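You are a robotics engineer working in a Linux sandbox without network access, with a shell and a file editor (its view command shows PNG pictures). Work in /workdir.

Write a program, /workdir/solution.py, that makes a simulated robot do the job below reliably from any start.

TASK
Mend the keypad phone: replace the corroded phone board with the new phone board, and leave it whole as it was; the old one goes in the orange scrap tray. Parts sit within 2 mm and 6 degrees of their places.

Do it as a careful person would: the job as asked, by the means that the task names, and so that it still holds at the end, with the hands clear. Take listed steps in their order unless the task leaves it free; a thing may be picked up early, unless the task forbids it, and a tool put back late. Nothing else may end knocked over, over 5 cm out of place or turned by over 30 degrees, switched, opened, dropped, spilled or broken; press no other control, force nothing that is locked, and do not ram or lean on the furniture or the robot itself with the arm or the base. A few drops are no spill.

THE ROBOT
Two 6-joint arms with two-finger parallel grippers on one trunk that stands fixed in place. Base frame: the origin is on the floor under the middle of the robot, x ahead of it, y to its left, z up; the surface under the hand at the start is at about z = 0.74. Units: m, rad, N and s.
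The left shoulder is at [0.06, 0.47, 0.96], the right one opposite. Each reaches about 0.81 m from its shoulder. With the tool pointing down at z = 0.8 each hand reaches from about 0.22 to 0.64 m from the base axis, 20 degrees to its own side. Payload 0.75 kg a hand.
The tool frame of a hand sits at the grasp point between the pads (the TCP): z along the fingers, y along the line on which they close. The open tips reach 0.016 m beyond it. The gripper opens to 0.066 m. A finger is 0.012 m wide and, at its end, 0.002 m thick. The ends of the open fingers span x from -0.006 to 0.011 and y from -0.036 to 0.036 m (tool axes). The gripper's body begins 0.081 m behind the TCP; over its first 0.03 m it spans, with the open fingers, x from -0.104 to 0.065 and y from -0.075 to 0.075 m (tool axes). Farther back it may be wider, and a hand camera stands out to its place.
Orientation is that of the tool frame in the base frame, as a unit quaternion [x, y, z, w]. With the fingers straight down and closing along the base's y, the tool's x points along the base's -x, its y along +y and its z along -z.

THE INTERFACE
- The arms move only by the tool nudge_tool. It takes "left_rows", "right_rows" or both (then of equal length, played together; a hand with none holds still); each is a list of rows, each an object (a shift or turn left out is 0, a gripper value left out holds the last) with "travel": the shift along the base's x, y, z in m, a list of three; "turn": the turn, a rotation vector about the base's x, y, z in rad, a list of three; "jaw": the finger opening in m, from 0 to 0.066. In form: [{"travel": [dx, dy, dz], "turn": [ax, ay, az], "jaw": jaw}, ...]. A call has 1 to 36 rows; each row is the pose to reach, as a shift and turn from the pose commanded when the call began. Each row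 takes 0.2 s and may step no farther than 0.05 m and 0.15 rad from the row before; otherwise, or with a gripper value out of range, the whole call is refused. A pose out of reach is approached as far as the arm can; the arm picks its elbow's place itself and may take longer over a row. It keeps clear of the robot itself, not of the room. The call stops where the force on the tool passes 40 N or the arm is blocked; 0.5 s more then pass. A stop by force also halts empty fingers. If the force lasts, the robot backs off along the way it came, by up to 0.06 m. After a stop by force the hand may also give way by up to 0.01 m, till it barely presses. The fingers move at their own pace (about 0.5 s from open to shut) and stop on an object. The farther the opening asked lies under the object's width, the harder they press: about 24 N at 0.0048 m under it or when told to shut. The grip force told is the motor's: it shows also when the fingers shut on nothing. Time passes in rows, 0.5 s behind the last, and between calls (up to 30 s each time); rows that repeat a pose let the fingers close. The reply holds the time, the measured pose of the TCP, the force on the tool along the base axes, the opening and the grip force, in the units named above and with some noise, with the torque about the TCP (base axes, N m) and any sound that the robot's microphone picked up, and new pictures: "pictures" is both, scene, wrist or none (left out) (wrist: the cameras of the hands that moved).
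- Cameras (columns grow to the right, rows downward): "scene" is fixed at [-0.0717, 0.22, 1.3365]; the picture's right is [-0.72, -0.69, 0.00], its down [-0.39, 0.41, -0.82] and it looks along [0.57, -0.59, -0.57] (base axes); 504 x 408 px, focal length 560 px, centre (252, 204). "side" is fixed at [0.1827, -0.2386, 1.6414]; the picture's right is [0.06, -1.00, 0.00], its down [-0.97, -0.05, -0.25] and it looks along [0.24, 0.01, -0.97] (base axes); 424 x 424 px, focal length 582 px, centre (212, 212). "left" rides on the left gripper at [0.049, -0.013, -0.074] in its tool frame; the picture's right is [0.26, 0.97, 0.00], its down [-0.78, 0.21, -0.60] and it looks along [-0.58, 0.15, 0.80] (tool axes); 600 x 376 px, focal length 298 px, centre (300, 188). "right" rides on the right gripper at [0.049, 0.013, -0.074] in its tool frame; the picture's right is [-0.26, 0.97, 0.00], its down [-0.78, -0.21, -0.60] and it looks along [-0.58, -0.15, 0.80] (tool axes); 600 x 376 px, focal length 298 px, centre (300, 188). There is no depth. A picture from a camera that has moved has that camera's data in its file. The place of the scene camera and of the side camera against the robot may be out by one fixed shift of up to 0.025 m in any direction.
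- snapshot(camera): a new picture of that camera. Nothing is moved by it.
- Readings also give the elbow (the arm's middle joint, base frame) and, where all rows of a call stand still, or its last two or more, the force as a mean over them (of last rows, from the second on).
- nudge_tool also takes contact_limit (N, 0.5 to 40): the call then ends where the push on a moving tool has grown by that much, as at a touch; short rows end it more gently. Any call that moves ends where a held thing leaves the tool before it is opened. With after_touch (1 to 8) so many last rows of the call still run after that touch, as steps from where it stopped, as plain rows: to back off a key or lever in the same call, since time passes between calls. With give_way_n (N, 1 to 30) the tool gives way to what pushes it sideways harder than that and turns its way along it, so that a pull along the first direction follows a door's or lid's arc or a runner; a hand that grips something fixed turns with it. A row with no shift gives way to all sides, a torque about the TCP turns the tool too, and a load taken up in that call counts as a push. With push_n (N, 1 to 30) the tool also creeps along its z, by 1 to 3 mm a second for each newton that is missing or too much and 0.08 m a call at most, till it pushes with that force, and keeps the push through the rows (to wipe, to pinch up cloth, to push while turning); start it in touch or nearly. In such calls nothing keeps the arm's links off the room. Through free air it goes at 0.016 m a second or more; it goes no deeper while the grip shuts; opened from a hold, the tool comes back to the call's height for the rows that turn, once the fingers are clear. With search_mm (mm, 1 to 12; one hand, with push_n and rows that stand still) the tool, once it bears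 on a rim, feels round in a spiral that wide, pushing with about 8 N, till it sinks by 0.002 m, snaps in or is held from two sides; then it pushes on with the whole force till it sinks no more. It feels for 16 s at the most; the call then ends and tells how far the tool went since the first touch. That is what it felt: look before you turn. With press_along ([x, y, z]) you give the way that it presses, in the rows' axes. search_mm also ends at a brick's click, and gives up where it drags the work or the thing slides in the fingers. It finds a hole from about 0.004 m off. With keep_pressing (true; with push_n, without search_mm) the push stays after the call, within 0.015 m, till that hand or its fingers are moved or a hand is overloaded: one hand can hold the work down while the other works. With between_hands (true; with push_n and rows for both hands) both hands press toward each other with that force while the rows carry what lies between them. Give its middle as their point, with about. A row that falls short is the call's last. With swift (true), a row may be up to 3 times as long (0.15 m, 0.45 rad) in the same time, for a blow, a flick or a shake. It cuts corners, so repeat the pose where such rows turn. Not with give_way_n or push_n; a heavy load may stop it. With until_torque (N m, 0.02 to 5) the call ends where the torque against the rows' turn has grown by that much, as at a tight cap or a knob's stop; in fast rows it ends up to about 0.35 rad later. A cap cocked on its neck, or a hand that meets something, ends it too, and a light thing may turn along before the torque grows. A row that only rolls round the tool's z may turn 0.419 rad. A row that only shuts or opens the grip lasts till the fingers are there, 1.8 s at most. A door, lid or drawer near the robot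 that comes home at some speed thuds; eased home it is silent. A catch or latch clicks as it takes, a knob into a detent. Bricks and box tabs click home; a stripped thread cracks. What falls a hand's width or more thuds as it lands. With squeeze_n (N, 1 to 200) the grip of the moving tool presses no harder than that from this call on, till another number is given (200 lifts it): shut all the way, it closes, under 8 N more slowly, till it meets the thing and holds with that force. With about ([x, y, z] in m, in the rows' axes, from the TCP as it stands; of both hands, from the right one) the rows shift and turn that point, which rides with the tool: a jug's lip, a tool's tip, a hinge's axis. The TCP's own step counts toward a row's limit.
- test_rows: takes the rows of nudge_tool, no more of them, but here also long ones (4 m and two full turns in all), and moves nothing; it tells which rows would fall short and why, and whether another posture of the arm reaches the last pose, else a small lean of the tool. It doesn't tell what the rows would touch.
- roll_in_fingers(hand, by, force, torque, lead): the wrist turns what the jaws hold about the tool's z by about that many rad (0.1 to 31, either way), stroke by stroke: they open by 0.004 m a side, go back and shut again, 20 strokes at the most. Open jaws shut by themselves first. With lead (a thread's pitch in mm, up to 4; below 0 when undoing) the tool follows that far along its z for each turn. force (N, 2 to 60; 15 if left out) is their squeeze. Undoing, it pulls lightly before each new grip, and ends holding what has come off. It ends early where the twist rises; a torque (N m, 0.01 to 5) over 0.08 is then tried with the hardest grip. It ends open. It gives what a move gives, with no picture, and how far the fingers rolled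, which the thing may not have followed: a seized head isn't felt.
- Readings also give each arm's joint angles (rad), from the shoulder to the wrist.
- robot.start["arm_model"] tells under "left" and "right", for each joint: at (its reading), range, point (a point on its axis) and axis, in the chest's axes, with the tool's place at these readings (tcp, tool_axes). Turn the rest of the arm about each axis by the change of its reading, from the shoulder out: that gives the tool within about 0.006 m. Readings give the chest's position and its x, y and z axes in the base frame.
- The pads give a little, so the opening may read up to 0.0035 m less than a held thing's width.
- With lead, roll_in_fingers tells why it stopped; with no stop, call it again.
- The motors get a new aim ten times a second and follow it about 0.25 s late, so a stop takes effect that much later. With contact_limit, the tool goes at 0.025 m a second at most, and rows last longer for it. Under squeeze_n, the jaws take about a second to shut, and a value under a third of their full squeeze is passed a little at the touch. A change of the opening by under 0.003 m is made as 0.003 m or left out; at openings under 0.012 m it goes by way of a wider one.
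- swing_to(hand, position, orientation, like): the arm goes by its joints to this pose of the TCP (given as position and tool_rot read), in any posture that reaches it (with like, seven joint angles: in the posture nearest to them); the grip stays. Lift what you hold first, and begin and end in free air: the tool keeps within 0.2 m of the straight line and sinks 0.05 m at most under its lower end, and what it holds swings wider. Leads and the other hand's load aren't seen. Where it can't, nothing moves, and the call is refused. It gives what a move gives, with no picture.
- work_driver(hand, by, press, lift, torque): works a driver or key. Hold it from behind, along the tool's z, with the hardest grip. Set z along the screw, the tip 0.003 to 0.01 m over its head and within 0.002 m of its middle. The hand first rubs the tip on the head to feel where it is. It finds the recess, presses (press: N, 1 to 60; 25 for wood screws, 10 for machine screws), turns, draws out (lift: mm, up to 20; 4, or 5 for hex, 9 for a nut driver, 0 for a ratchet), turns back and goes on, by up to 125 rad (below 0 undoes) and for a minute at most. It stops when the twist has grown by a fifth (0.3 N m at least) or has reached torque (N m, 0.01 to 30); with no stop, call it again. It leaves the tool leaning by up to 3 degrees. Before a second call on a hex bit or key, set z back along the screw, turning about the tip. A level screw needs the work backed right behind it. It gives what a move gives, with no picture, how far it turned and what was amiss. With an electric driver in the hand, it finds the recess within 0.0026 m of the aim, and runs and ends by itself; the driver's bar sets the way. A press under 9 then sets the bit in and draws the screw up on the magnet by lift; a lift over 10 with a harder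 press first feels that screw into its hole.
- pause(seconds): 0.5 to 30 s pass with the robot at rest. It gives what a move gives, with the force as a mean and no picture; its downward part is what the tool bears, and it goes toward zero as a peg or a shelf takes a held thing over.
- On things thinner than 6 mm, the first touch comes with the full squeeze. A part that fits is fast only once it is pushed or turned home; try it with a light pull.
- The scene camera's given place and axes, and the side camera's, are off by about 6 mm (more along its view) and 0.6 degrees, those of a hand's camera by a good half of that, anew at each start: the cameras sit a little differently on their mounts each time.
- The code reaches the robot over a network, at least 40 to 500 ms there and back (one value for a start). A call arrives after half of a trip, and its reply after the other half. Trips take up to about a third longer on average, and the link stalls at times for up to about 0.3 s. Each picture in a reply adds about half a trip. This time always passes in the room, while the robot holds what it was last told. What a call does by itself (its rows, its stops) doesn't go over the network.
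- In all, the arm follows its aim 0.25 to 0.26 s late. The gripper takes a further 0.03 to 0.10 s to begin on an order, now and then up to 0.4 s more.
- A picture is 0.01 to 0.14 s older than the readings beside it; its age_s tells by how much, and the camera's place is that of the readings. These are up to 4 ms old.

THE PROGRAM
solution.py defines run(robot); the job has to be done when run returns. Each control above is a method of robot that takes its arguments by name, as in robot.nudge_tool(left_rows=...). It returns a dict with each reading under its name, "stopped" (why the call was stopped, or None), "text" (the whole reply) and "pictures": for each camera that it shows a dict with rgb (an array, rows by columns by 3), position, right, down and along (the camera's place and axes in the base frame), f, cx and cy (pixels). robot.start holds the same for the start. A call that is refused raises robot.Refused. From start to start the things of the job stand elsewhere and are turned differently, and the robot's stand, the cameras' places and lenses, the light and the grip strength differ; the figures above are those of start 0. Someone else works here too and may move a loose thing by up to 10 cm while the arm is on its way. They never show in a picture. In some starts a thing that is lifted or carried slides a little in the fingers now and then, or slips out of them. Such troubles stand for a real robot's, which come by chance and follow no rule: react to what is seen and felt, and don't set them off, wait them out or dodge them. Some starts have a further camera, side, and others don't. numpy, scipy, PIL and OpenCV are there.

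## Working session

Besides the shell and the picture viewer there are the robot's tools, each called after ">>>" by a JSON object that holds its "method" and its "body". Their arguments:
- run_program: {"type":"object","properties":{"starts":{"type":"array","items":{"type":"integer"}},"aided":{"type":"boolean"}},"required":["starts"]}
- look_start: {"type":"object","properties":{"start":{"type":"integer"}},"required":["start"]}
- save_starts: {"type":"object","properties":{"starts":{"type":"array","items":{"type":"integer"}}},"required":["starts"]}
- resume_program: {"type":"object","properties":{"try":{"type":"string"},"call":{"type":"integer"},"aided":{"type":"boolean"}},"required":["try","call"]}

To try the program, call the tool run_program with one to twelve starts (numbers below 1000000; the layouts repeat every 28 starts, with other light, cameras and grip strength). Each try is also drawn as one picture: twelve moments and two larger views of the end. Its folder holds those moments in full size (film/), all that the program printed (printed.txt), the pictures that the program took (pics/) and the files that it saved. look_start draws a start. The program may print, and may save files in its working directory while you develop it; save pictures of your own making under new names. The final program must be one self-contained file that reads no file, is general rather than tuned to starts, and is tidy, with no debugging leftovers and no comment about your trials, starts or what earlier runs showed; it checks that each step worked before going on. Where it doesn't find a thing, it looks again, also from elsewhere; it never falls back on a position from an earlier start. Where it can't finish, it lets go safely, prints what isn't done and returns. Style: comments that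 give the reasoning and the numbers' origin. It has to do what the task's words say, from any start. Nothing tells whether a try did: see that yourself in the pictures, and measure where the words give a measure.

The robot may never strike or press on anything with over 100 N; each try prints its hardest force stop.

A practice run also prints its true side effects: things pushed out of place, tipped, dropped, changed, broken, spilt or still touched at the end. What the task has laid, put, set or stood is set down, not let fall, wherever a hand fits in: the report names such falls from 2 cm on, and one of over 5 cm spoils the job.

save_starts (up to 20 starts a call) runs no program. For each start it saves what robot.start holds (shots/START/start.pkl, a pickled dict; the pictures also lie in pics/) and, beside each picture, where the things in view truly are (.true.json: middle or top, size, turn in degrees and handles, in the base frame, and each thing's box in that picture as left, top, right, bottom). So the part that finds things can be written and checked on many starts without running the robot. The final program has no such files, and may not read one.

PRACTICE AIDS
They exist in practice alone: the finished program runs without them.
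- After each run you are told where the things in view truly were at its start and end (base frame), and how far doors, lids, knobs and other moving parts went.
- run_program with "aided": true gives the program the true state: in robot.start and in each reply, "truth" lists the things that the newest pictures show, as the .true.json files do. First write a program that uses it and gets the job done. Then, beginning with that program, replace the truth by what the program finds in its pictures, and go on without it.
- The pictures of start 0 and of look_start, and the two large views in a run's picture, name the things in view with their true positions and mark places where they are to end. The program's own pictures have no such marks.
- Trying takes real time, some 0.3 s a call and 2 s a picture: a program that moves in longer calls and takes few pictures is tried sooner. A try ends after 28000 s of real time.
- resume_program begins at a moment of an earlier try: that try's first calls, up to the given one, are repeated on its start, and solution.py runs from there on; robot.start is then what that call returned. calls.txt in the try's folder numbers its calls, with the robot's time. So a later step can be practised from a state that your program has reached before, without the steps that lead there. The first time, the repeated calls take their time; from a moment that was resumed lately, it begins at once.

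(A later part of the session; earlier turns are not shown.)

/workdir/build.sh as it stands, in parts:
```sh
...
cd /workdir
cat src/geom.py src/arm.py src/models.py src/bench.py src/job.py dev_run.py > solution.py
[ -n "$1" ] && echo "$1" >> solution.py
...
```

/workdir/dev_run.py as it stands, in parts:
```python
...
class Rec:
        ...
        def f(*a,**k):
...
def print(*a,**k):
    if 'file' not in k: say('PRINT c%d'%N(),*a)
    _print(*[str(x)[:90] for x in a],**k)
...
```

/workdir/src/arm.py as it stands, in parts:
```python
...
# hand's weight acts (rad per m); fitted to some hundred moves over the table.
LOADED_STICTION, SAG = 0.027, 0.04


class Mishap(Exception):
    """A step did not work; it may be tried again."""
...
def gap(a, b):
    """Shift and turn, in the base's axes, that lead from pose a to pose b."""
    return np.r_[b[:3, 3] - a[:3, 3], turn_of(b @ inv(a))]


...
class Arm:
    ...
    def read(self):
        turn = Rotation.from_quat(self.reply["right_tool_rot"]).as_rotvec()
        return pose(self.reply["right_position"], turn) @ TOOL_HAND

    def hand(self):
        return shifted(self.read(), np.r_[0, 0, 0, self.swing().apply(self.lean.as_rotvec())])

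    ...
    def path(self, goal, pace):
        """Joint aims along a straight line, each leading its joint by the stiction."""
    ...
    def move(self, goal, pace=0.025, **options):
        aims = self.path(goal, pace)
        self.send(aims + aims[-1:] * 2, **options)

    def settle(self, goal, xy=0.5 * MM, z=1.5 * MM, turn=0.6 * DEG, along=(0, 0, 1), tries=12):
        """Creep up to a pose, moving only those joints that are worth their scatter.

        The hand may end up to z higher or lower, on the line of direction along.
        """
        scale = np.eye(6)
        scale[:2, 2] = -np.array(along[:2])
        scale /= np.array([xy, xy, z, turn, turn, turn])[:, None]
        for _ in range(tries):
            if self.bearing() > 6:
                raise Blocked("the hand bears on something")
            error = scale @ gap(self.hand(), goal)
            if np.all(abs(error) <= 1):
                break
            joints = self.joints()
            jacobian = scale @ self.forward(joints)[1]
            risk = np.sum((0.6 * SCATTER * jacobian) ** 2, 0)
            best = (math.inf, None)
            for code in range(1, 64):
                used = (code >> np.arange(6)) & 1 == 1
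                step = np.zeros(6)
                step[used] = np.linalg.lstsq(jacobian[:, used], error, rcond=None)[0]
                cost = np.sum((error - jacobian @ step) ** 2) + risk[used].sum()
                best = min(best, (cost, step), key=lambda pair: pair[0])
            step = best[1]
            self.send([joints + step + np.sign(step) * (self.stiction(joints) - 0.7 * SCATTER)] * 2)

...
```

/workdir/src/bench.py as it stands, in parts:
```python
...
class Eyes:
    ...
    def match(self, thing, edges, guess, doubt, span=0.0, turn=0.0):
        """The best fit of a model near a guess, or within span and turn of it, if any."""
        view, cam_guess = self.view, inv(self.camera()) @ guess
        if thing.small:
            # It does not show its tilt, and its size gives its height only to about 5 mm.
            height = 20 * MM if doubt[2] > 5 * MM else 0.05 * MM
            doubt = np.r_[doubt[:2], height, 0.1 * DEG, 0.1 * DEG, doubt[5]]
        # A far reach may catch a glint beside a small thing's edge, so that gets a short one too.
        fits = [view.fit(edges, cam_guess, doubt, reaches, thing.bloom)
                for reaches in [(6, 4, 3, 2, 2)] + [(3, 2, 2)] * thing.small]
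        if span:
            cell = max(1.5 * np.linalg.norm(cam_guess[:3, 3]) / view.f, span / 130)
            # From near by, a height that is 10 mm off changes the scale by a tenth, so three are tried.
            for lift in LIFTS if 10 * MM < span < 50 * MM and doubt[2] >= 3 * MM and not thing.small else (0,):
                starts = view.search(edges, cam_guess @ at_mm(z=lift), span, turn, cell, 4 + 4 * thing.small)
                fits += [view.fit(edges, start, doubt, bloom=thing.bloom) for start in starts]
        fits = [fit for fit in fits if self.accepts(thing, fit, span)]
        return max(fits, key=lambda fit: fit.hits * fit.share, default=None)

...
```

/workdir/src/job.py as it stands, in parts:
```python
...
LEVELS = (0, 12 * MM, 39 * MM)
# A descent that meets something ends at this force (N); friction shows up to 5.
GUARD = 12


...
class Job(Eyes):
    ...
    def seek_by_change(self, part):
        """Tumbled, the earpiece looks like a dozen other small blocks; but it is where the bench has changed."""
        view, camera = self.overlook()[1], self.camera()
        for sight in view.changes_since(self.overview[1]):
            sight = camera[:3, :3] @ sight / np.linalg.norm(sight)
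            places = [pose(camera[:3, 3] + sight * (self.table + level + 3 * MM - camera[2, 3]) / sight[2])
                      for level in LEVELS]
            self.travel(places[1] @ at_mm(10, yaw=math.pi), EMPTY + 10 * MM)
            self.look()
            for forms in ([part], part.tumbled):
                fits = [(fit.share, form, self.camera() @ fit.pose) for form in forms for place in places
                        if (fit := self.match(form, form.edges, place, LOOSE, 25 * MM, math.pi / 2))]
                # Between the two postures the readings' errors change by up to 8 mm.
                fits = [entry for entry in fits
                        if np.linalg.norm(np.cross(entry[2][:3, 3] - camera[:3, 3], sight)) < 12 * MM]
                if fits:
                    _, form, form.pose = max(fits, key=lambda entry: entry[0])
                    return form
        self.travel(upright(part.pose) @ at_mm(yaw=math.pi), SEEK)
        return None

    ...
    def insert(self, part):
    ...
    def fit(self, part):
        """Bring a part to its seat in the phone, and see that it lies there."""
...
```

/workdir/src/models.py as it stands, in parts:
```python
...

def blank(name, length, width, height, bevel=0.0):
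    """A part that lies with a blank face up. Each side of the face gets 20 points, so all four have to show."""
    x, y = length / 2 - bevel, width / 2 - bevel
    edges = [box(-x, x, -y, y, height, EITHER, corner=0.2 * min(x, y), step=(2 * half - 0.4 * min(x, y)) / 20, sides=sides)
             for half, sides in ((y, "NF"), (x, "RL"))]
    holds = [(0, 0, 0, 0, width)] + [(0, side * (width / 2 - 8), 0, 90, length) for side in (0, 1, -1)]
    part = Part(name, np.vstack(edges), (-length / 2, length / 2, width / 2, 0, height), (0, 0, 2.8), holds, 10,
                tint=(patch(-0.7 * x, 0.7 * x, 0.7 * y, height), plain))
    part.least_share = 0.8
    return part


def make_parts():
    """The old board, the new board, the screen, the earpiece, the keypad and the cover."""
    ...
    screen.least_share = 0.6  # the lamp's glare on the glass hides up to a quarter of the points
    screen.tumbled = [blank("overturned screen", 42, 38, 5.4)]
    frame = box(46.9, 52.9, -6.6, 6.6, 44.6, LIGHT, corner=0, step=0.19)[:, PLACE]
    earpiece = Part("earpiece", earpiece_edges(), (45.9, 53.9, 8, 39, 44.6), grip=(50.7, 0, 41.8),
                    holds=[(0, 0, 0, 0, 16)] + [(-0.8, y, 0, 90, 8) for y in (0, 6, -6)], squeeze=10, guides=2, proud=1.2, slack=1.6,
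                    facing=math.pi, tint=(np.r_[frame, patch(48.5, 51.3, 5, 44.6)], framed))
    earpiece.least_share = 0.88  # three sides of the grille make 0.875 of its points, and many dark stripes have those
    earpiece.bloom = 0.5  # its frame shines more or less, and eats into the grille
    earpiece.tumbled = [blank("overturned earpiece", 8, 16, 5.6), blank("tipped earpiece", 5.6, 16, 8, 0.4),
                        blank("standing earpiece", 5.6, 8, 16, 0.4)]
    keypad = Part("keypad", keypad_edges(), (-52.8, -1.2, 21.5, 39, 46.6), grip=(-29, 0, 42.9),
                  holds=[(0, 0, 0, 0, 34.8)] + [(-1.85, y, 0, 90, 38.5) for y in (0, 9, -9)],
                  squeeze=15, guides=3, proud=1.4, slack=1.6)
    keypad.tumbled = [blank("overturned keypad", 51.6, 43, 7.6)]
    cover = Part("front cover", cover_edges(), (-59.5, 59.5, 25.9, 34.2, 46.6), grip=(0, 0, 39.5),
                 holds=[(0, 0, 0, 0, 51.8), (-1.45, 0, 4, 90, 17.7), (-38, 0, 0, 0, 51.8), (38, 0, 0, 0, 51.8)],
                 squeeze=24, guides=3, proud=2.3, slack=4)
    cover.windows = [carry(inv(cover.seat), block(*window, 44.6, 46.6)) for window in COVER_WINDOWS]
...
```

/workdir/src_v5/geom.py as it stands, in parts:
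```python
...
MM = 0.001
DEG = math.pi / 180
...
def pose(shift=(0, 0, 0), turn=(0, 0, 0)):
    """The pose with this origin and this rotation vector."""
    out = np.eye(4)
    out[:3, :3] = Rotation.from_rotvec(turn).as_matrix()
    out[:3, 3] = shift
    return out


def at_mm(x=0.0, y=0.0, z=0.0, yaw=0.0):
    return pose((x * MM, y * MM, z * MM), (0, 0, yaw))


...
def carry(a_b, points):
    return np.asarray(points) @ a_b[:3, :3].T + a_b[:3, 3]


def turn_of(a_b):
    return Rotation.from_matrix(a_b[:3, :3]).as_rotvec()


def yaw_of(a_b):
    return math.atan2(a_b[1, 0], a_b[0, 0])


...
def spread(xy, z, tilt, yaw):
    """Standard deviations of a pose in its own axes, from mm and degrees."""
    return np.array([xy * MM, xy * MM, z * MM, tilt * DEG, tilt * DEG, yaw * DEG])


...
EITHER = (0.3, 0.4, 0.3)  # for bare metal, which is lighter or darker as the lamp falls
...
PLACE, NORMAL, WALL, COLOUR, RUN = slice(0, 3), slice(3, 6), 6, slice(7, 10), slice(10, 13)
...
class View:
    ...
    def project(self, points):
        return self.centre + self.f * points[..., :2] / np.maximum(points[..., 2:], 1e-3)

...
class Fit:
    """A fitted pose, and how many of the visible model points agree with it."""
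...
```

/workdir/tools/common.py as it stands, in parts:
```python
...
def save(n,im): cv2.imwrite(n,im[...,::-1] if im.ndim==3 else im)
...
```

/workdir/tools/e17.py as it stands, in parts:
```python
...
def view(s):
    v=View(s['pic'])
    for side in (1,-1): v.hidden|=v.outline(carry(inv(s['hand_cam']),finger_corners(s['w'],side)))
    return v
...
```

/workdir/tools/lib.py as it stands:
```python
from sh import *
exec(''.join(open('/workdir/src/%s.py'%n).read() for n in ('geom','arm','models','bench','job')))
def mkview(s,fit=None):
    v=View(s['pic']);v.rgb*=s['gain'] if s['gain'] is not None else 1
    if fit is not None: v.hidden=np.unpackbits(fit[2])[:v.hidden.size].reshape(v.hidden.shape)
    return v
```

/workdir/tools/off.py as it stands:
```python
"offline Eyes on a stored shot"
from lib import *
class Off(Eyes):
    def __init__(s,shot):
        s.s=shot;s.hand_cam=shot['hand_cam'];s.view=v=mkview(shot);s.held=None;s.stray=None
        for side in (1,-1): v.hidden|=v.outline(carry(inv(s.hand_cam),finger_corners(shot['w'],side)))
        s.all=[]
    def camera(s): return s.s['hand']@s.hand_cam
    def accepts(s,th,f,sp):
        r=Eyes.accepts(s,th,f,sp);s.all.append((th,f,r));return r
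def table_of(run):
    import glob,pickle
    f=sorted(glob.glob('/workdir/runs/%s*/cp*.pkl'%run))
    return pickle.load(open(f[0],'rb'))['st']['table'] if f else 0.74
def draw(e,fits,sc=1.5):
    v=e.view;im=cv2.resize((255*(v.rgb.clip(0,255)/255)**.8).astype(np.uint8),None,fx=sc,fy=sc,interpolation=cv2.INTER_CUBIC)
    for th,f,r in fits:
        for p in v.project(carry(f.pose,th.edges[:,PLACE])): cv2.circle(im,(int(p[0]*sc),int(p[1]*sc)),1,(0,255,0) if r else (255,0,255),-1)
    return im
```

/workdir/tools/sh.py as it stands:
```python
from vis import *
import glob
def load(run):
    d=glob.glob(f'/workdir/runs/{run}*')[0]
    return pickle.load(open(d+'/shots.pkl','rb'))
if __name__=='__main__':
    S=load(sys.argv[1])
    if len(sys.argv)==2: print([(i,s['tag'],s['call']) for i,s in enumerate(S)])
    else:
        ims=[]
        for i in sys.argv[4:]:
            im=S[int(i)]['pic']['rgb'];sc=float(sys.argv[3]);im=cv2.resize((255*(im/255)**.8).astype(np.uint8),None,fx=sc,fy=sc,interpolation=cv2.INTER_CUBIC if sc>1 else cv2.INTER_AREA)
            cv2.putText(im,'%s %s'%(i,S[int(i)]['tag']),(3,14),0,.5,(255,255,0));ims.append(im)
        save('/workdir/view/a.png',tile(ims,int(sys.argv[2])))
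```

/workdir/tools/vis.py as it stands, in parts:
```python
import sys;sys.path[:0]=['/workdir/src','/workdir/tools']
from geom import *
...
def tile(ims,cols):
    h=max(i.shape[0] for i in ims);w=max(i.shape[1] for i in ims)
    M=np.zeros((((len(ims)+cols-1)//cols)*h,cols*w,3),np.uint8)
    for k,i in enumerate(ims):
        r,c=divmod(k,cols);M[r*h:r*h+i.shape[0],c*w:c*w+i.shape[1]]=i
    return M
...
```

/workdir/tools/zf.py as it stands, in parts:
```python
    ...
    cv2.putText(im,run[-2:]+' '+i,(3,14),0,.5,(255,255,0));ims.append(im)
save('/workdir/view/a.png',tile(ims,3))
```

```bash
cd /workdir && cat src/geom.py
```

```text
import copy
import functools
import math

import cv2
import numpy as np
from scipy import ndimage, special
from scipy.spatial.transform import Rotation

MM = 0.001
DEG = math.pi / 180


# ---------------------------------------------------------------- frames
# A pose is a 4 x 4 matrix. "a_b" is frame b as seen from frame a.

def pose(shift=(0, 0, 0), turn=(0, 0, 0)):
    """The pose with this origin and this rotation vector."""
    out = np.eye(4)
    out[:3, :3] = Rotation.from_rotvec(turn).as_matrix()
    out[:3, 3] = shift
    return out


def at_mm(x=0.0, y=0.0, z=0.0, yaw=0.0):
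    return pose((x * MM, y * MM, z * MM), (0, 0, yaw))


def inv(a_b):
    out = np.eye(4)
    out[:3, :3] = a_b[:3, :3].T
    out[:3, 3] = -a_b[:3, :3].T @ a_b[:3, 3]
    return out


def carry(a_b, points):
    return np.asarray(points) @ a_b[:3, :3].T + a_b[:3, 3]


def turn_of(a_b):
    return Rotation.from_matrix(a_b[:3, :3]).as_rotvec()


def yaw_of(a_b):
    return math.atan2(a_b[1, 0], a_b[0, 0])


def six(a_b):
    return np.r_[a_b[:3, 3], turn_of(a_b)]


def spread(xy, z, tilt, yaw):
    """Standard deviations of a pose in its own axes, from mm and degrees."""
    return np.array([xy * MM, xy * MM, z * MM, tilt * DEG, tilt * DEG, yaw * DEG])


# ---------------------------------------------------------------- edge models
# Colour weights: the weighted sum of r, g, b is higher inside an outline than
# outside. Differences of channels ignore shadows and glare on grey things.
RED = (1.0, -0.5, -0.5)
PURPLE = (0.3, -1.0, 0.7)
GOLD = (0.6, 0.4, -1.0)
GREEN = (-0.6, 1.0, -0.4)
BLUE = (-1.0, 0.2, 0.8)
ORANGE = (1.0, 0.0, -1.0)
LIGHT = (1 / 3, 1 / 3, 1 / 3)
DARK = (-1 / 3, -1 / 3, -1 / 3)
BLACK = (-0.3, -0.4, -0.3)  # as DARK, but of two edges close together the darker one counts
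EITHER = (0.3, 0.4, 0.3)  # for bare metal, which is lighter or darker as the lamp falls

# An edge model is an array with a row for each sample point: place (3),
# outward normal (3), depth of the wall under the edge, colour weights (3),
# direction of the edge (3).
PLACE, NORMAL, WALL, COLOUR, RUN = slice(0, 3), slice(3, 6), 6, slice(7, 10), slice(10, 13)
ONLY_FAR = -1.0  # as a wall depth: use the edge only where its wall is hidden


def edge_rows(points, normals, z, colour, wall):
    n = len(points)
    normals = np.c_[normals, np.zeros(n)]
    return np.c_[np.asarray(points) * MM, np.full(n, z * MM), normals, np.full(n, wall * MM),
                 np.tile(colour, (n, 1)), np.cross((0, 0, 1), normals)]


def slanted(a, b, outward, colour, count):
    """An edge between two points in space (mm)."""
    a, b = np.array(a, float) * MM, np.array(b, float) * MM
    points = a + np.outer((np.arange(count) + 0.5) / count, b - a)
    rest = np.r_[outward, 0, colour, (b - a) / np.linalg.norm(b - a)]
    return np.c_[points, np.tile(rest, (count, 1))]


def line(a, b, z, colour, wall=0.0, step=1.5):
    """A level edge from a to b (mm), with the coloured side on its left."""
    a, b = np.array(a, float), np.array(b, float)
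    length = np.linalg.norm(b - a)
    n = max(2, round(length / step))
    points = a + np.outer((np.arange(n) + 0.5) / n, b - a)
    normal = np.array([b[1] - a[1], a[0] - b[0]]) / length
    return edge_rows(points, np.tile(normal, (n, 1)), z, colour, wall)


def box(x0, x1, y0, y1, z, colour, wall=0.0, corner=0.7, step=1.5, sides="NRFL", hole=False):
    """The straight sides (Near, Right, Far, Left) of a rectangle or of a hole."""
    c = corner
    ends = {"N": ((x0, y1 - c), (x0, y0 + c)), "R": ((x0 + c, y0), (x1 - c, y0)),
            "F": ((x1, y0 + c), (x1, y1 - c)), "L": ((x1 - c, y1), (x0 + c, y1))}
    order = -1 if hole else 1
    return np.vstack([line(*ends[s][::order], z, colour, wall, step) for s in sides])


def ring(x, y, radius, z, colour, wall=0.0, count=10, hole=False):
    angle = np.arange(count) * 2 * math.pi / count
    out = np.c_[np.cos(angle), np.sin(angle)]
    return edge_rows((x, y) + radius * out, -out if hole else out, z, colour, wall)


def moved(edges, a_b):
    out = edges.copy()
    out[:, PLACE] = carry(a_b, edges[:, PLACE])
    for columns in (NORMAL, RUN):
        out[:, columns] = edges[:, columns] @ a_b[:3, :3].T
    return out


def outlines_from(eye, edges):
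    """Where the model's colours end as seen from this point, and which points count."""
    place = edges[:, PLACE].copy()
    sight = eye - place
    facing = np.sum(sight * edges[:, NORMAL], 1) / np.linalg.norm(sight, axis=1)
    # A wall that faces the camera carries the colour down to its foot.
    place[:, 2] -= np.where(facing > 0, np.maximum(edges[:, WALL], 0), 0)
    return place, (edges[:, WALL] >= 0) | (facing < 0.03)


# ---------------------------------------------------------------- pictures

class View:
    """One picture, and a mask of what the fingers and their load hide in it."""

    def __init__(self, picture):
        self.rgb = np.array(picture["rgb"], np.float32)
        self.f = picture["f"]
        self.centre = np.array([picture["cx"], picture["cy"]])
        self.hidden = np.zeros(self.rgb.shape[:2], np.uint8)

    def project(self, points):
        return self.centre + self.f * points[..., :2] / np.maximum(points[..., 2:], 1e-3)

    def sample(self, pixels, image=None):
        """Values at these places; the middle of the first pixel is (0.5, 0.5)."""
        grid = (pixels - 0.5).astype(np.float32)
        return cv2.remap(self.rgb if image is None else image, grid[..., 0], grid[..., 1],
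                         cv2.INTER_LINEAR, borderMode=cv2.BORDER_REPLICATE)

    def shows(self, pixels):
        rows, columns = self.hidden.shape
        u, v = np.floor(pixels).astype(int).T
        inside = (u >= 3) & (u < columns - 3) & (v >= 3) & (v < rows - 3)
        return inside & (self.hidden[v.clip(0, rows - 1), u.clip(0, columns - 1)] == 0)

    def outline(self, points, margin=3):
        """Mask of the convex hull of points that are given in the camera's frame."""
        mask = np.zeros_like(self.hidden)
        pixels = np.round(self.project(points).clip(-4000, 4000)).astype(np.int32)
        hull = cv2.convexHull(pixels)
        cv2.fillConvexPoly(mask, hull, 1)
        if margin:
            cv2.polylines(mask, [hull], True, 1, 2 * margin)
        return mask

    def changes_since(self, earlier, count=3):
        """Lines of sight to where the picture differs most from one taken at about the same place."""
        now, then = (cv2.GaussianBlur(view.rgb, (0, 0), 0.7) for view in (self, earlier))
        shown = 1 - cv2.dilate(self.hidden, np.ones((9, 9)), borderValue=1)
        warp = np.eye(3, dtype=np.float32)
        for blur in (15, 3):
            warp = cv2.findTransformECC(now.mean(2), then.mean(2), warp, cv2.MOTION_HOMOGRAPHY,
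                                        (cv2.TERM_CRITERIA_COUNT, 25, 0), shown, blur)[1]
        then = cv2.warpPerspective(then, warp, shown.shape[::-1], flags=cv2.INTER_LINEAR | cv2.WARP_INVERSE_MAP,
                                   borderMode=cv2.BORDER_REPLICATE)
        # Only what no shift of a pixel explains counts.
        near = np.ones((3, 3))
        excess = np.maximum(now - cv2.dilate(then, near), cv2.erode(then, near) - now).max(2)
        change = cv2.GaussianBlur((excess - 3).clip(0, 25) * shown, (0, 0), 5)
        sights = []
        for _ in range(count):
            peak = cv2.minMaxLoc(change)[3]
            sights.append(np.r_[(np.add(peak, 0.5) - self.centre) / self.f, 1])
            cv2.circle(change, peak, 18, 0, -1)
        return sights

    def from_above(self, cam_plane, half, cell):
        """A square of a plane as seen from above (rows along x), and where it shows."""
        ticks = np.arange(-half, half + 1) * cell
        grid = np.stack([*np.meshgrid(ticks, ticks, indexing="ij"), np.zeros((len(ticks),) * 2)], -1)
        pixels = self.project(carry(cam_plane, grid)).clip(-9, 9999)
        blur = 0.4 * cell * self.f / np.linalg.norm(cam_plane[:3, 3])
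        picture = self.sample(pixels, cv2.GaussianBlur(self.rgb, (0, 0), blur))
        return picture, self.shows(pixels.reshape(-1, 2)).reshape(grid.shape[:2])

    def search(self, edges, guess, span, turn, cell, count=4):
        """The best matches of a level model within span and turn of the guess."""
        level = np.median(edges[:, 2])
        edges = edges[::math.ceil(len(edges) / 160)]
        radius = np.linalg.norm(edges[:, :2], axis=1).max()
        reach, rim = math.ceil(span / cell), math.ceil((radius + 0.03) / cell)
        picture, shown = self.from_above(guess @ pose((0, 0, level)), reach + rim, cell)
        shown = cv2.erode(shown.astype(np.float32), np.ones((3, 3)))

        @functools.cache
        def response(colour, sector):
            """Near 1 by an edge of this colour and direction, near 0 in clutter."""
            signal = picture @ np.array(colour, np.float32)
            dx, dy = (cv2.Sobel(signal, -1, k, 1 - k, scale=-1 / 8) for k in (0, 1))
            cos, sin = math.cos(sector * math.pi / 8), math.sin(sector * math.pi / 8)
            fall = dx * cos + dy * sin
            fall = (abs(fall) if colour == EITHER else fall) - abs(dy * cos - dx * sin)
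            edge = cv2.dilate(((fall - 1) / 6).clip(0, 1) * shown, np.ones((3, 3)))
            return (cv2.blur(edge, (3, 3)) - 0.7 * cv2.blur(edge, (17, 17))) * shown

        eye = inv(guess)[:3, 3]
        size = 2 * reach + 1
        best, best_yaw = np.full((size, size), -1.0), np.zeros((size, size))
        for yaw in np.linspace(-turn, turn, 2 * math.ceil(turn * radius / cell / 2) + 1):
            turned = moved(edges, at_mm(yaw=yaw))
            place, usable = outlines_from(eye, turned)
            # Each point is carried along its line of sight into the rectified plane.
            flat = eye[:2] + (place - eye)[:, :2] * ((eye[2] - level) / (eye[2] - place[:, 2:]))
            corners = rim + np.round(flat / cell).astype(int).clip(-rim, rim)
            sectors = np.round(np.arctan2(turned[:, 4], turned[:, 3]) * 8 / math.pi) % 16
            total, seen = np.zeros((2, size, size), np.float32)
            for k in np.flatnonzero(usable):
                window = tuple(slice(c, c + size) for c in corners[k])
                total += response(tuple(turned[k, COLOUR]), sectors[k])[window]
                seen += shown[window]
            score = total / (0.6 * seen + 0.4 * usable.sum())
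            best_yaw[score > best] = yaw
            best = np.maximum(best, score)
        matches = []
        for _ in range(count):
            i, j = np.unravel_index(best.argmax(), best.shape)
            shift = ((i - reach) * cell, (j - reach) * cell, 0)
            matches.append(guess @ pose(shift, (0, 0, best_yaw[i, j])))
            best[max(i - 4, 0):i + 5, max(j - 4, 0):j + 5] = -1
        return matches

    def find_edges(self, edges, cam_thing, reach):
        """Seek each visible model point along its normal, within reach pixels.

        Gives the indices of the visible points, their places, their normals in
        the picture, the found places along these normals and the contrasts.
        """
        place, usable = outlines_from(inv(cam_thing)[:3, 3], edges)
        in_cam = carry(cam_thing, place)
        pixel = self.project(in_cam)
        index = np.flatnonzero(usable & (in_cam[:, 2] > 0.02) & self.shows(pixel))
        place, pixel, normal3 = place[index], pixel[index], edges[index, NORMAL]
        if len(index) == 0:
            return index, place, pixel, np.zeros(0), np.zeros(0)
        tangent = self.project(carry(cam_thing, place + 1e-4 * edges[index, RUN])) - pixel
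        tangent /= np.linalg.norm(tangent, axis=1, keepdims=True)
        normal = tangent[:, ::-1] * (1, -1)
        outward = self.project(carry(cam_thing, place + 1e-4 * normal3)) - pixel
        normal *= np.sign(np.sum(normal * outward, 1, keepdims=True))
        steps = np.arange(-reach - 3, reach + 3.01, 0.5)
        lines = pixel[:, None] + steps[:, None] * normal[:, None]
        rgb = sum(self.sample(lines + k * tangent[:, None]) for k in (-1, 0, 1)) / 3
        signal = np.einsum("nsc,nc->ns", rgb, edges[index, COLOUR])
        black = np.all(edges[index, COLOUR] == BLACK, 1)
        signal[black] = -80 * np.log(10 - signal[black])
        # The fall of the signal per pixel, smoothed over about the lens's blur.
        fall = -2 * ndimage.gaussian_filter1d(signal, 1.4, axis=1, order=1, mode="nearest")
        either = np.all(edges[index, COLOUR] == EITHER, 1)
        fall[either] = abs(fall[either])
        peak = (fall[:, 1:-1] >= fall[:, :-2]) & (fall[:, 1:-1] > fall[:, 2:])
        near = np.exp(-0.5 * (steps[1:-1] / (0.7 * reach)) ** 2) * (abs(steps[1:-1]) <= reach)
        merit = np.sqrt(fall[:, 1:-1].clip(0)) * peak * near
        best = merit.argmax(1) + 1
        rows = np.arange(len(index))
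        before, top, after = (fall[rows, best + k] for k in (-1, 0, 1))
        bend = np.minimum(before - 2 * top + after, -1e-6)
        offset = steps[best] + 0.25 * ((before - after) / bend).clip(-1, 1)
        contrast = np.where(merit.max(1) > 0, top, 0)
        return index, place, normal, np.sum(normal * pixel, 1) + offset, contrast

    def fit(self, edges, guess, doubt, reaches=(8, 5, 3, 2, 2), bloom=1e-3):
        """Fit a model's pose in the camera's frame; guess and doubt are the prior.

        bloom is how far (pixels) glare may have moved all edges in or out alike.
        """
        cam_thing, swell = guess, 0.0
        prior = np.diag(1 / np.r_[doubt, bloom] ** 2)
        for reach in reaches:
            index, place, normal, found, contrast = self.find_edges(edges, cam_thing, reach)
            if len(index) < 8:
                return Fit(cam_thing, 0, len(index))
            # Grain gives falls of up to about 1.5 grey levels per pixel.
            trust = ((contrast - 1.5) / 4).clip(0, 1)
            for scale in np.geomspace(reach, max(0.5 + bloom, reach / 5), 4):
                in_cam = carry(cam_thing, place)
                miss = found - np.sum(normal * self.project(in_cam), 1) - swell
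                push = self.f / in_cam[:, 2:] * np.c_[
                    normal, -np.sum(normal * in_cam[:, :2], 1) / in_cam[:, 2]]
                push = push @ cam_thing[:3, :3]
                jacobian = np.c_[push, np.cross(place, push), np.ones(len(push))]
                # Neighbouring points err alike, so each counts as good to 1 pixel.
                weight = trust / (1 + (miss / scale) ** 2) ** 2
                information = jacobian.T @ (weight[:, None] * jacobian) + prior
                pull = jacobian.T @ (weight * miss) - prior @ np.r_[six(inv(guess) @ cam_thing), swell]
                step = np.linalg.solve(information, pull)
                cam_thing, swell = cam_thing @ pose(step[:3], step[3:6]), swell + step[6]
        return Fit(cam_thing, int(np.sum((abs(miss) < 1 + bloom) & (trust > 0.3))), len(index))


class Fit:
    """A fitted pose, and how many of the visible model points agree with it."""

    def __init__(self, cam_thing, hits, visible):
        self.pose, self.hits = cam_thing, hits
        self.share = hits / max(visible, 1)
```

```bash
cd /workdir/tools && cat zf.py | head -30; cat > /tmp/z.py <<'E'
import sys;sys.path.insert(0,'/workdir/tools')
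from off import *
import pickle
S=pickle.load(open('/workdir/runs/048_start4/shots.pkl','rb'))
ims=[]
for i in (60,64,65,68,69,70,82,97):
    s=S[i];e=Off(s);ed,p,_=s['fits'][-1];c=e.view.project(carry(p,ed[:,:3])).mean(0).astype(int)
    im=np.array(s['pic']['rgb'])[max(c[1]-30,0):c[1]+30,c[0]-40:c[0]+40];im=cv2.resize(im,(320,240),interpolation=cv2.INTER_CUBIC);cv2.putText(im,str(i),(2,14),0,.5,(255,255,0));ims.append(im)
cv2.imwrite('/workdir/view/a.png',np.vstack([np.hstack(ims[:4]),np.hstack(ims[4:])])[...,::-1])
E
python3 /tmp/z.py
```

```text
"python3 tools/zf.py RUN half scale idx... : crops around the last fitted model, plain and with the overlay"
from lib import *
ims=[];h=int(sys.argv[2]);sc=float(sys.argv[3]);run=sys.argv[1];S=load(run)
for i in sys.argv[4:]:
    if ':' in i: run,i=i.split(':');S=load(run)
    s=S[int(i)];f=s['fits'][-1];v=mkview(s,f);c=np.round(v.project(carry(f[1],f[0][:,:3].astype(float))).mean(0))
    im=cv2.getRectSubPix((255*(v.rgb.clip(0,255)/255)**.8).astype(np.uint8),(2*h+1,2*h+1),tuple(map(float,c)))
    im=cv2.resize(im,None,fx=sc,fy=sc,interpolation=cv2.INTER_CUBIC)
    idx,pl,n,fo,cc=v.find_edges(f[0].astype(float),f[1],2)
    if len(idx):
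        px=v.project(carry(f[1],pl));m=fo-np.sum(n*px,1)
        for p,mm,k in zip(px,m,cc): cv2.circle(im,tuple(int(x) for x in (p-c+h)*sc),1,(0,255,0) if abs(mm)<1 and k>2.7 else (255,0,255),-1)
    cv2.putText(im,run[-2:]+' '+i,(3,14),0,.5,(255,255,0));ims.append(im)
save('/workdir/view/a.png',tile(ims,3))
```

View /workdir/view/a.png

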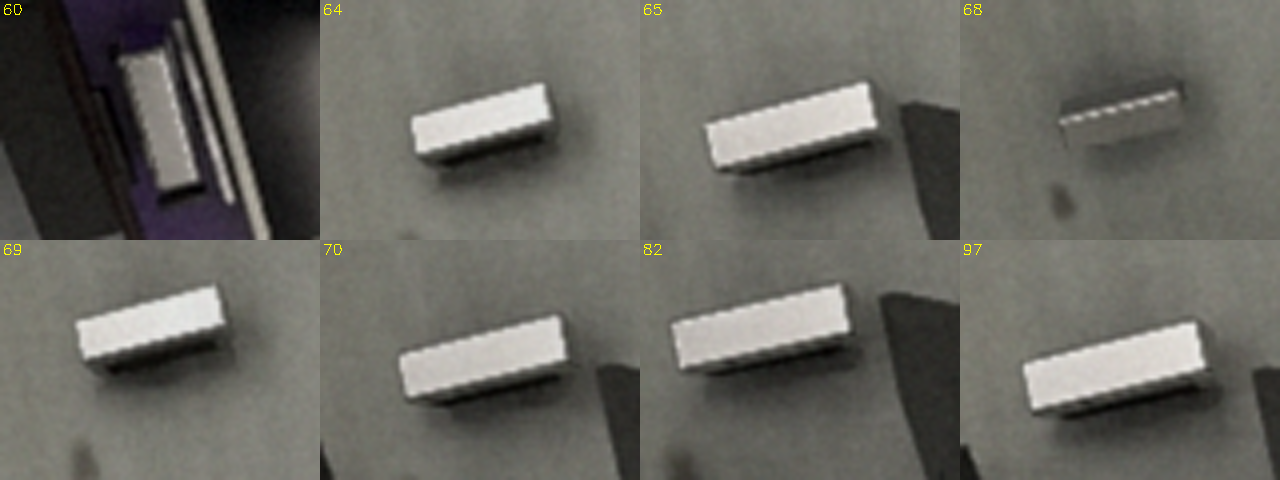

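```bash
cd /workdir/tools && cat > /tmp/z.py <<'E'
import sys;sys.path.insert(0,'/workdir/tools')
from off import *
import pickle
S=pickle.load(open('/workdir/runs/048_start4/shots.pkl','rb'))
ear=make_parts()[3];f=ear.tumbled[1]
LOOSE=spread(3,6,8,3)
ims=[]
for i in (64,65,69,70,81,82,92,97):
    s=S[i];e=Off(s);ed,p,_=s['fits'][-1];g=e.camera()@p
    g=pose(g[:3,3],turn_of(g))
    r=e.match(f,f.edges,g,LOOSE,24*MM,5*DEG)
    print(i,'tilt',np.round(turn_of(pose(turn=(0,0,-yaw_of(g)))@g)/DEG,1),[(x.hits,round(x.share,2),np.round((e.camera()@x.pose)[2,3]*1e3-g[2,3]*1e3,1),int(ok)) for _,x,ok in e.all], 'z',round(g[2,3]*1e3,1))
    c=e.view.project(carry(p,ed[:,:3])).mean(0).astype(int)
    im=np.array(s['pic']['rgb'])[max(c[1]-30,0):c[1]+30,c[0]-40:c[0]+40];im=cv2.resize(im,(320,240),interpolation=cv2.INTER_CUBIC);cv2.putText(im,str(i),(2,14),0,.5,(255,255,0))
    for q in e.view.project(carry(p,ed[:,:3])): cv2.circle(im,tuple(((q-c+(40,30))*4).astype(int).tolist()),1,(255,0,255),-1)
    if r:
      for q in e.view.project(carry(r.pose,ed[:,:3])): cv2.circle(im,tuple(((q-c+(40,30))*4).astype(int).tolist()),1,(0,255,0),-1)
    ims.append(im)
cv2.imwrite('/workdir/view/a.png',np.vstack([np.hstack(ims[:4]),np.hstack(ims[4:])])[...,::-1])
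E
python3 /tmp/z.py | sed 's/np.float64//g'
```

```text
64 tilt [-0.8 -0.5 -0. ] [(67, 0.84, (-0.1), 1), (63, 0.79, (0.1), 0), (67, 0.84, (-0.2), 1), (71, 0.89, (-12.4), 1), (56, 0.7, (-3.2), 0), (43, 0.54, (-5.5), 0), (30, 0.38, (-4.5), 0), (49, 0.61, (-7.9), 0), (39, 0.49, (2.2), 0), (49, 0.61, (-11.7), 0)] z 744.5
65 tilt [-0.8 -0.5 -0. ] [(71, 0.89, (-0.7), 1), (71, 0.89, (-0.6), 1), (57, 0.71, (3.8), 0), (60, 0.75, (19.6), 0), (63, 0.79, (-0.9), 0), (26, 0.67, (3.8), 0), (61, 0.76, (3.7), 0), (16, 0.64, (-5.9), 0), (48, 0.6, (3.6), 0), (15, 0.68, (4.1), 0)] z 723.6
69 tilt [-0.  0.  0.] [(65, 0.81, (0.3), 1), (65, 0.81, (0.3), 1), (60, 0.75, (-0.0), 0), (64, 0.8, (0.2), 1), (54, 0.68, (11.7), 0), (64, 0.8, (0.6), 1), (46, 0.57, (11.0), 0), (63, 0.79, (0.3), 0), (53, 0.66, (2.4), 0), (33, 0.41, (2.4), 0)] z 744.8
70 tilt [-0.  0.  0.] [(61, 0.76, (-0.0), 0), (61, 0.76, (-0.0), 0), (61, 0.76, (-0.0), 0), (52, 0.72, (-0.9), 0), (44, 0.59, (-21.9), 0), (28, 0.78, (-0.8), 0), (21, 0.75, (-2.2), 0), (0, 0.0, (5.7), 0), (23, 0.82, (-3.8), 0), (30, 0.43, (6.7), 0)] z 743.4
81 tilt [-0.  0.  0.] [(65, 0.81, (-0.4), 1), (65, 0.81, (-0.3), 1), (60, 0.75, (6.6), 0), (65, 0.81, (-0.5), 1), (42, 0.53, (17.2), 0), (58, 0.72, (-5.5), 0), (36, 0.45, (3.1), 0), (46, 0.57, (-6.9), 0), (28, 0.35, (-7.6), 0), (54, 0.68, (-4.0), 0)] z 738.3
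82 tilt [-0.  0.  0.] [(70, 0.88, (-2.6), 1), (70, 0.88, (-2.7), 1), (79, 0.99, (18.6), 1), (50, 0.62, (23.2), 0), (67, 0.84, (25.6), 1), (26, 0.9, (-7.2), 1), (23, 0.96, (-2.0), 0), (67, 0.84, (0.1), 1), (22, 0.49, (3.0), 0), (70, 0.88, (-2.8), 1)] z 696.4
92 tilt [ 0.  0. -0.] [(66, 0.82, (-0.4), 1), (66, 0.82, (-0.4), 1), (60, 0.75, (11.3), 0), (65, 0.81, (-0.2), 1), (46, 0.57, (5.0), 0), (49, 0.61, (-5.6), 0), (56, 0.7, (-10.3), 0), (30, 0.38, (-4.7), 0), (64, 0.8, (-11.3), 1), (67, 0.84, (1.5), 1)] z 733.4
97 tilt [ 0.  0. -0.] [(59, 0.74, (13.0), 0), (65, 0.81, (-2.9), 1), (60, 0.75, (12.9), 0), (51, 0.64, (-5.0), 0), (19, 0.51, (4.7), 0), (63, 0.79, (-6.6), 0), (54, 0.68, (9.6), 0), (24, 0.96, (-8.8), 0), (21, 0.72, (-0.1), 0), (16, 0.31, (0.7), 0)] z 730.4
```

View /workdir/view/a.png

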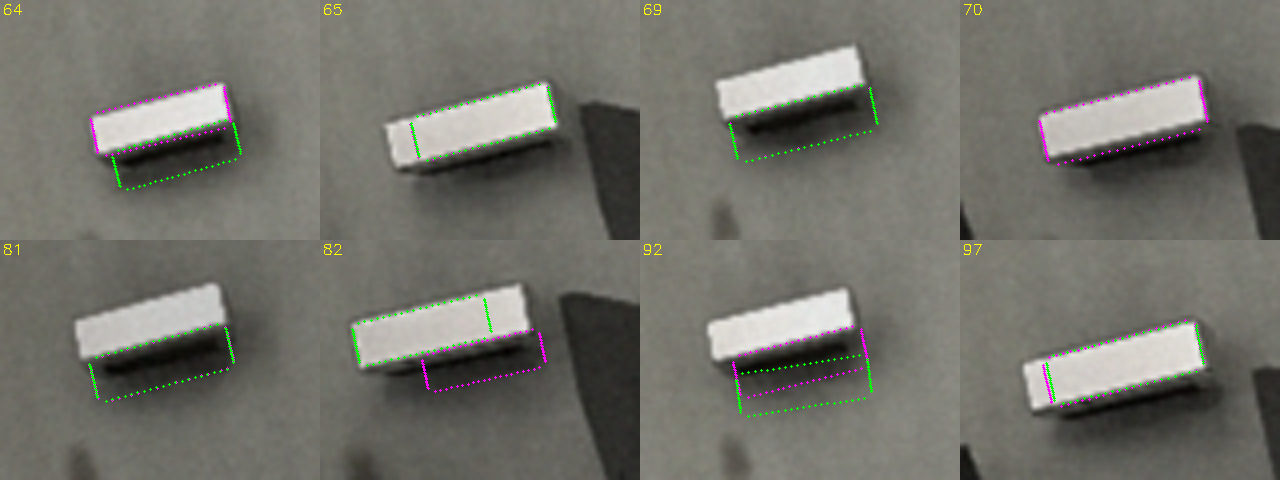

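```bash
cd /workdir && grep -c "\(tipped\|overturned\|standing\) earpiece [0-9]* [0-9.]*  d" runs/*/out.txt | grep -v ":0"; for r in $(grep -l "\(tipped\|overturned\|standing\) earpiece [0-9]* [0-9.]*  d" runs/0[34]*/out.txt); do echo $r; grep "\(tipped\|overturned\|standing\) earpiece [0-9]* [0-9.]*  d" $r | awk '{printf "%s:%s:%s/%s ",$1,substr($4,1,1),$6,$7}'; echo; done; cat tools/lib.py
```

```text
runs/037_start21/out.txt:7
runs/038_start21/out.txt:17
runs/048_start4/out.txt:38
runs/037_start21/out.txt
#28:o:67/0.84 #29:o:66/0.82 #30:o:69/0.86 #32:o:70/0.88 #47:o:68/0.85 #48:o:67/0.84 #75:o:71/0.89 
runs/038_start21/out.txt
#7:s:80/1.00 #7:s:73/0.91 #7:s:73/0.91 #8:s:80/1.00 #9:s:79/0.99 #10:s:40/1.00 #11:s:79/0.99 #12:s:79/0.99 #13:s:80/1.00 #14:s:75/0.94 #15:s:60/1.00 #17:s:79/0.99 #24:s:80/1.00 #25:s:76/0.95 #26:s:74/0.93 #27:s:78/0.97 #28:s:79/0.99 
runs/048_start4/out.txt
#58:t:80/1.00 #58:s:65/0.81 #59:t:80/1.00 #60:t:80/1.00 #61:t:80/1.00 #62:t:76/1.00 #63:t:68/0.85 #64:t:70/0.88 #65:t:72/0.90 #67:t:80/1.00 #67:t:80/1.00 #67:t:72/0.90 #68:t:78/0.97 #69:t:65/0.81 #79:t:80/1.00 #79:t:80/1.00 #79:t:80/1.00 #80:t:78/0.97 #81:t:66/0.82 #82:t:68/0.85 #84:t:80/1.00 #84:t:80/1.00 #84:t:71/0.89 #85:t:79/0.99 #86:t:72/0.90 #87:t:68/0.85 #90:t:80/1.00 #90:t:80/1.00 #90:s:71/0.89 #91:t:80/1.00 #92:t:65/0.81 #94:t:80/1.00 #94:t:80/1.00 #94:t:70/0.88 #94:s:75/0.94 #95:t:77/0.96 #96:t:72/0.90 #97:t:65/0.81 
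from sh import *
exec(''.join(open('/workdir/src/%s.py'%n).read() for n in ('geom','arm','models','bench','job')))
def mkview(s,fit=None):
    v=View(s['pic']);v.rgb*=s['gain'] if s['gain'] is not None else 1
    if fit is not None: v.hidden=np.unpackbits(fit[2])[:v.hidden.size].reshape(v.hidden.shape)
    return v
```

```bash
cd /workdir && cp -r src src_v6 && python3 - <<'E'
import re
def sub(f,a,b):
    s=open(f).read();assert s.count(a)==1,(f,a,s.count(a));open(f,'w').write(s.replace(a,b))
sub('src/geom.py','''                return Fit(cam_thing, 0, len(index))''','''                return Fit(cam_thing, [], len(index))''')
sub('src/geom.py','''        return Fit(cam_thing, int(np.sum((abs(miss) < 1 + bloom) & (trust > 0.3))), len(index))''','''        return Fit(cam_thing, contrast[(abs(miss) < 1 + bloom) & (trust > 0.3)], len(index))''')
sub('src/geom.py','''    """A fitted pose, and how many of the visible model points agree with it."""

    def __init__(self, cam_thing, hits, visible):
        self.pose, self.hits = cam_thing, hits
        self.share = hits / max(visible, 1)''','''    """A fitted pose, how many of the visible model points agree with it, and how clearly they show."""

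    def __init__(self, cam_thing, contrasts, visible):
        self.pose, self.hits = cam_thing, len(contrasts)
        self.share = self.hits / max(visible, 1)
        self.strength = np.minimum(contrasts, 12).sum()''')
sub('src/bench.py','''        return max(fits, key=lambda fit: fit.hits * fit.share, default=None)''','''        # A blank face's edges may be lighter or darker, so grain passes for them unless their contrast counts.
        blank = np.all(edges[:, COLOUR] == EITHER)
        return max(fits, key=lambda fit: fit.share * (fit.strength if blank else fit.hits), default=None)''')
sub('src/models.py','''blank("tipped earpiece", 5.6, 16, 8, 0.4),
                        blank("standing earpiece", 5.6, 8, 16, 0.4)]''','''blank("tipped earpiece", 5, 16, 8),
                        blank("standing earpiece", 5, 8, 16)]''')
sub('src/models.py','''def blank(name, length, width, height, bevel=0.0):''','''def blank(name, length, width, height):''')
sub('src/models.py','''    x, y = length / 2 - bevel, width / 2 - bevel
''','''    x, y = length / 2 - 0.2, width / 2 - 0.2
''')
sub('src/models.py','''    part.least_share = 0.8
''','''    part.least_share = 0.8
    part.bloom = 0.5  # its bevel of 0.4 mm shows as part of the face or not, as the light falls
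''')
sub('src/arm.py','''        scale = np.eye(6)
''','''        if np.linalg.norm(gap(self.hand(), goal)[:3]) > 10 * MM:
            self.move(goal, pace=0.01, contact_limit=GUARD)
        scale = np.eye(6)
''')
sub('src/job.py','''# A descent that meets something ends at this force (N); friction shows up to 5.
GUARD = 12
''','')
sub('src/arm.py','''LOADED_STICTION, SAG = 0.027, 0.04
''','''LOADED_STICTION, SAG = 0.027, 0.04
# A descent that meets something ends at this force (N); friction shows up to 5.
GUARD = 12
''')
E
cat > /tmp/z.py <<'E'
import sys;sys.path.insert(0,'/workdir/tools')
from off import *
import pickle
ear=make_parts()[3];F=dict(zip('ots',ear.tumbled))
ims=[];rng=np.random.default_rng(0)
for run,k,idx in (('048_start4','t',(58,59,60,61,62,63,64,65,68,69,70,81,82,92,95,97)),('037_start21','o',(28,29,30,32,47,48,49,75)),('038_start21','s',(7,8,9,11,24,25,26,27))):
  S=pickle.load(open('/workdir/runs/%s/shots.pkl'%run,'rb'))
  for i in idx:
    s=S[i];e=Off(s);ed,p,_=max((f for f in s['fits'] if len(f[0])==80),key=lambda f:-abs(f[0][:,:3]-F[k].edges[:,:3]).max());g=e.camera()@p
    if run[2]=='8' and k=='t' and i>63: g=g+0;c0=e.camera()[:3,3];g[:3,3]=c0+(g[:3,3]-c0)*(0.7445-c0[2])/(g[2,3]-c0[2])
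    out=[]
    for kk,f in F.items():
        r=e.match(f,f.edges,g@at_mm(z=(F[k].top-f.top)/MM),LOOSE,24*MM,5*DEG)
        out.append('%s %s'%(kk,'%.2f %d dz%.0f'%(r.share,r.strength,((e.camera()@r.pose)[2,3]+f.top-g[2,3]-F[k].top)*1e3) if r else '-'))
        if kk==k: rr=r
    print(run[:3],i,k,' | '.join(out));r=rr;ed=F[k].edges
    c=e.view.project(carry(p,ed[:,:3])).mean(0).astype(int)
    im=cv2.getRectSubPix(np.array(s['pic']['rgb']),(61,45),tuple(map(float,c)));im=cv2.resize(im,(152,112),interpolation=cv2.INTER_CUBIC);cv2.putText(im,str(i),(2,14),0,.4,(255,255,0))
    if r:
      for q in e.view.project(carry(r.pose,ed[::3,:3])): cv2.circle(im,tuple(((q-c+(30,22))*2.5).astype(int).tolist()),1,(0,255,0),-1)
    ims.append(im)
save('/workdir/view/a.png',tile(ims,8))
E
cd tools; python3 /tmp/z.py
```

```text
048 58 t o 0.95 821 dz-8 | t 1.00 960 dz34 | s 0.86 733 dz-5
048 59 t o 0.99 932 dz0 | t 1.00 960 dz-4 | s 0.81 674 dz-0
048 60 t o 0.96 900 dz-9 | t 1.00 960 dz-4 | s -
048 61 t o 0.97 739 dz-0 | t 1.00 960 dz-3 | s 0.90 734 dz-1
048 62 t o 0.98 580 dz11 | t 1.00 959 dz-5 | s 0.81 740 dz-1
048 63 t o 0.87 718 dz-4 | t 1.00 960 dz-4 | s 0.81 735 dz-2
048 64 t o 0.93 847 dz4 | t 1.00 960 dz1 | s 0.82 754 dz-7
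048 65 t o 0.86 747 dz-3 | t 1.00 960 dz-0 | s 0.88 760 dz-12
048 68 t o 0.82 604 dz-0 | t 0.97 790 dz-3 | s 0.86 705 dz8
048 69 t o 0.89 829 dz2 | t 1.00 960 dz1 | s 0.89 771 dz-3
048 70 t o 0.89 765 dz-5 | t 1.00 960 dz-0 | s 0.82 757 dz-5
048 81 t o 0.88 823 dz2 | t 1.00 960 dz2 | s 0.81 743 dz-8
048 82 t o 0.84 740 dz-3 | t 1.00 960 dz0 | s 0.81 747 dz-6
048 92 t o 0.84 800 dz2 | t 1.00 960 dz1 | s 0.90 731 dz-1
048 95 t o 0.97 932 dz3 | t 1.00 960 dz-4 | s 0.97 833 dz-1
048 97 t o 0.84 732 dz-5 | t 1.00 960 dz0 | s 0.80 740 dz-9
037 28 o o 0.84 769 dz-4 | t 0.86 793 dz10 | s 0.96 924 dz3
037 29 o o 0.95 840 dz2 | t 0.93 888 dz-9 | s 0.99 937 dz-0
037 30 o o 0.91 826 dz1 | t 0.90 858 dz1 | s 0.99 931 dz-3
037 32 o o 0.86 809 dz1 | t 0.96 923 dz-12 | s 1.00 960 dz6
037 47 o o 0.93 797 dz-12 | t 0.93 855 dz3 | s 1.00 960 dz3
037 48 o o 0.93 861 dz2 | t 0.88 818 dz-1 | s 0.95 899 dz-3
037 49 o o 0.89 806 dz13 | t 0.90 825 dz-6 | s 0.93 875 dz-3
037 75 o o 0.94 811 dz-9 | t 0.94 808 dz-16 | s 0.96 870 dz4
038 7 s o 1.00 849 dz16 | t 0.96 878 dz14 | s 1.00 960 dz-3
038 8 s o 0.91 841 dz-14 | t 0.93 862 dz-23 | s 1.00 960 dz-3
038 9 s o 0.89 832 dz-16 | t 0.85 789 dz-3 | s 1.00 960 dz-6
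038 11 s o 0.84 745 dz-0 | t 0.85 791 dz5 | s 0.97 928 dz-3
038 24 s o 0.89 683 dz-12 | t 0.93 752 dz2 | s 1.00 960 dz-3
038 25 s o - | t - | s 1.00 960 dz1
038 26 s o 0.86 706 dz-35 | t 0.89 741 dz-14 | s 1.00 960 dz1
038 27 s o - | t 0.82 683 dz-16 | s 1.00 960 dz1
```

View /workdir/view/a.png

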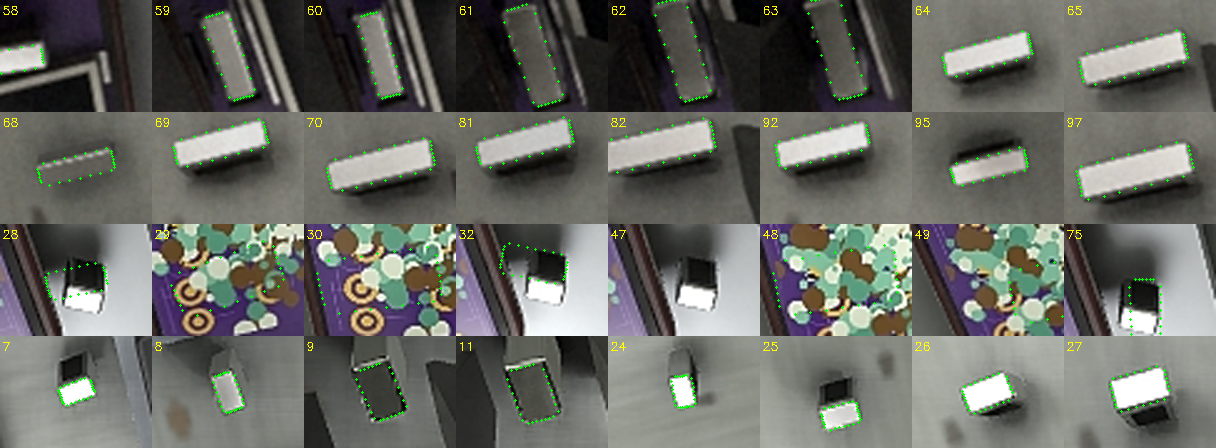

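```bash
cd /workdir && python3 - <<'E'
def sub(f,a,b):
    s=open(f).read();assert s.count(a)==1,(f,a,s.count(a));open(f,'w').write(s.replace(a,b))
sub('src/geom.py','''        self.strength = np.minimum(contrasts, 12).sum()''','''        self.strength = self.share * np.sqrt(contrasts).sum()''')
sub('src/bench.py','''key=lambda fit: fit.share * (fit.strength if blank else fit.hits)''','''key=lambda fit: fit.strength if blank else fit.hits * fit.share''')
sub('src/models.py','''    part.least_share = 0.8
''','''    part.least_share = 0.9 if part.small else 0.8
''')
sub('src/job.py','''fits = [(fit.share, form,''','''fits = [(fit.strength, form,''')
E
cd tools; sed -i 's/24\*MM,5\*DEG/25*MM,math.pi\/2/' /tmp/z.py; python3 /tmp/z.py
```

```text
048 58 t o 0.94 555 dz-5 | t - | s -
048 59 t o - | t 1.00 570 dz-4 | s -
048 60 t o - | t 1.00 585 dz-4 | s -
048 61 t o - | t 1.00 453 dz-3 | s -
048 62 t o - | t 1.00 451 dz-5 | s -
048 63 t o - | t 1.00 460 dz-4 | s -
048 64 t o - | t 1.00 661 dz1 | s -
048 65 t o - | t 1.00 645 dz-0 | s -
048 68 t o - | t - | s -
048 69 t o - | t 1.00 656 dz1 | s -
048 70 t o - | t 1.00 635 dz-0 | s -
048 81 t o - | t 1.00 622 dz2 | s 0.91 199 dz-24
048 82 t o - | t 1.00 635 dz0 | s -
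048 92 t o - | t 1.00 664 dz1 | s -
048 95 t o - | t 1.00 624 dz-4 | s -
048 97 t o - | t 1.00 662 dz0 | s -
037 28 o o - | t 0.90 176 dz-9 | s 1.00 602 dz5
037 29 o o - | t - | s -
037 30 o o - | t - | s -
037 32 o o - | t - | s 1.00 574 dz1
037 47 o o - | t - | s 1.00 609 dz2
037 48 o o - | t - | s -
037 49 o o - | t - | s -
037 75 o o - | t - | s 1.00 605 dz1
038 7 s o 0.91 309 dz-4 | t - | s 1.00 631 dz-3
038 8 s o - | t - | s 1.00 498 dz-4
038 9 s o - | t - | s -
038 11 s o - | t - | s 0.97 397 dz-3
038 24 s o - | t - | s 1.00 636 dz-2
038 25 s o - | t - | s 1.00 556 dz2
038 26 s o - | t - | s 1.00 611 dz1
038 27 s o - | t - | s 1.00 647 dz1
```

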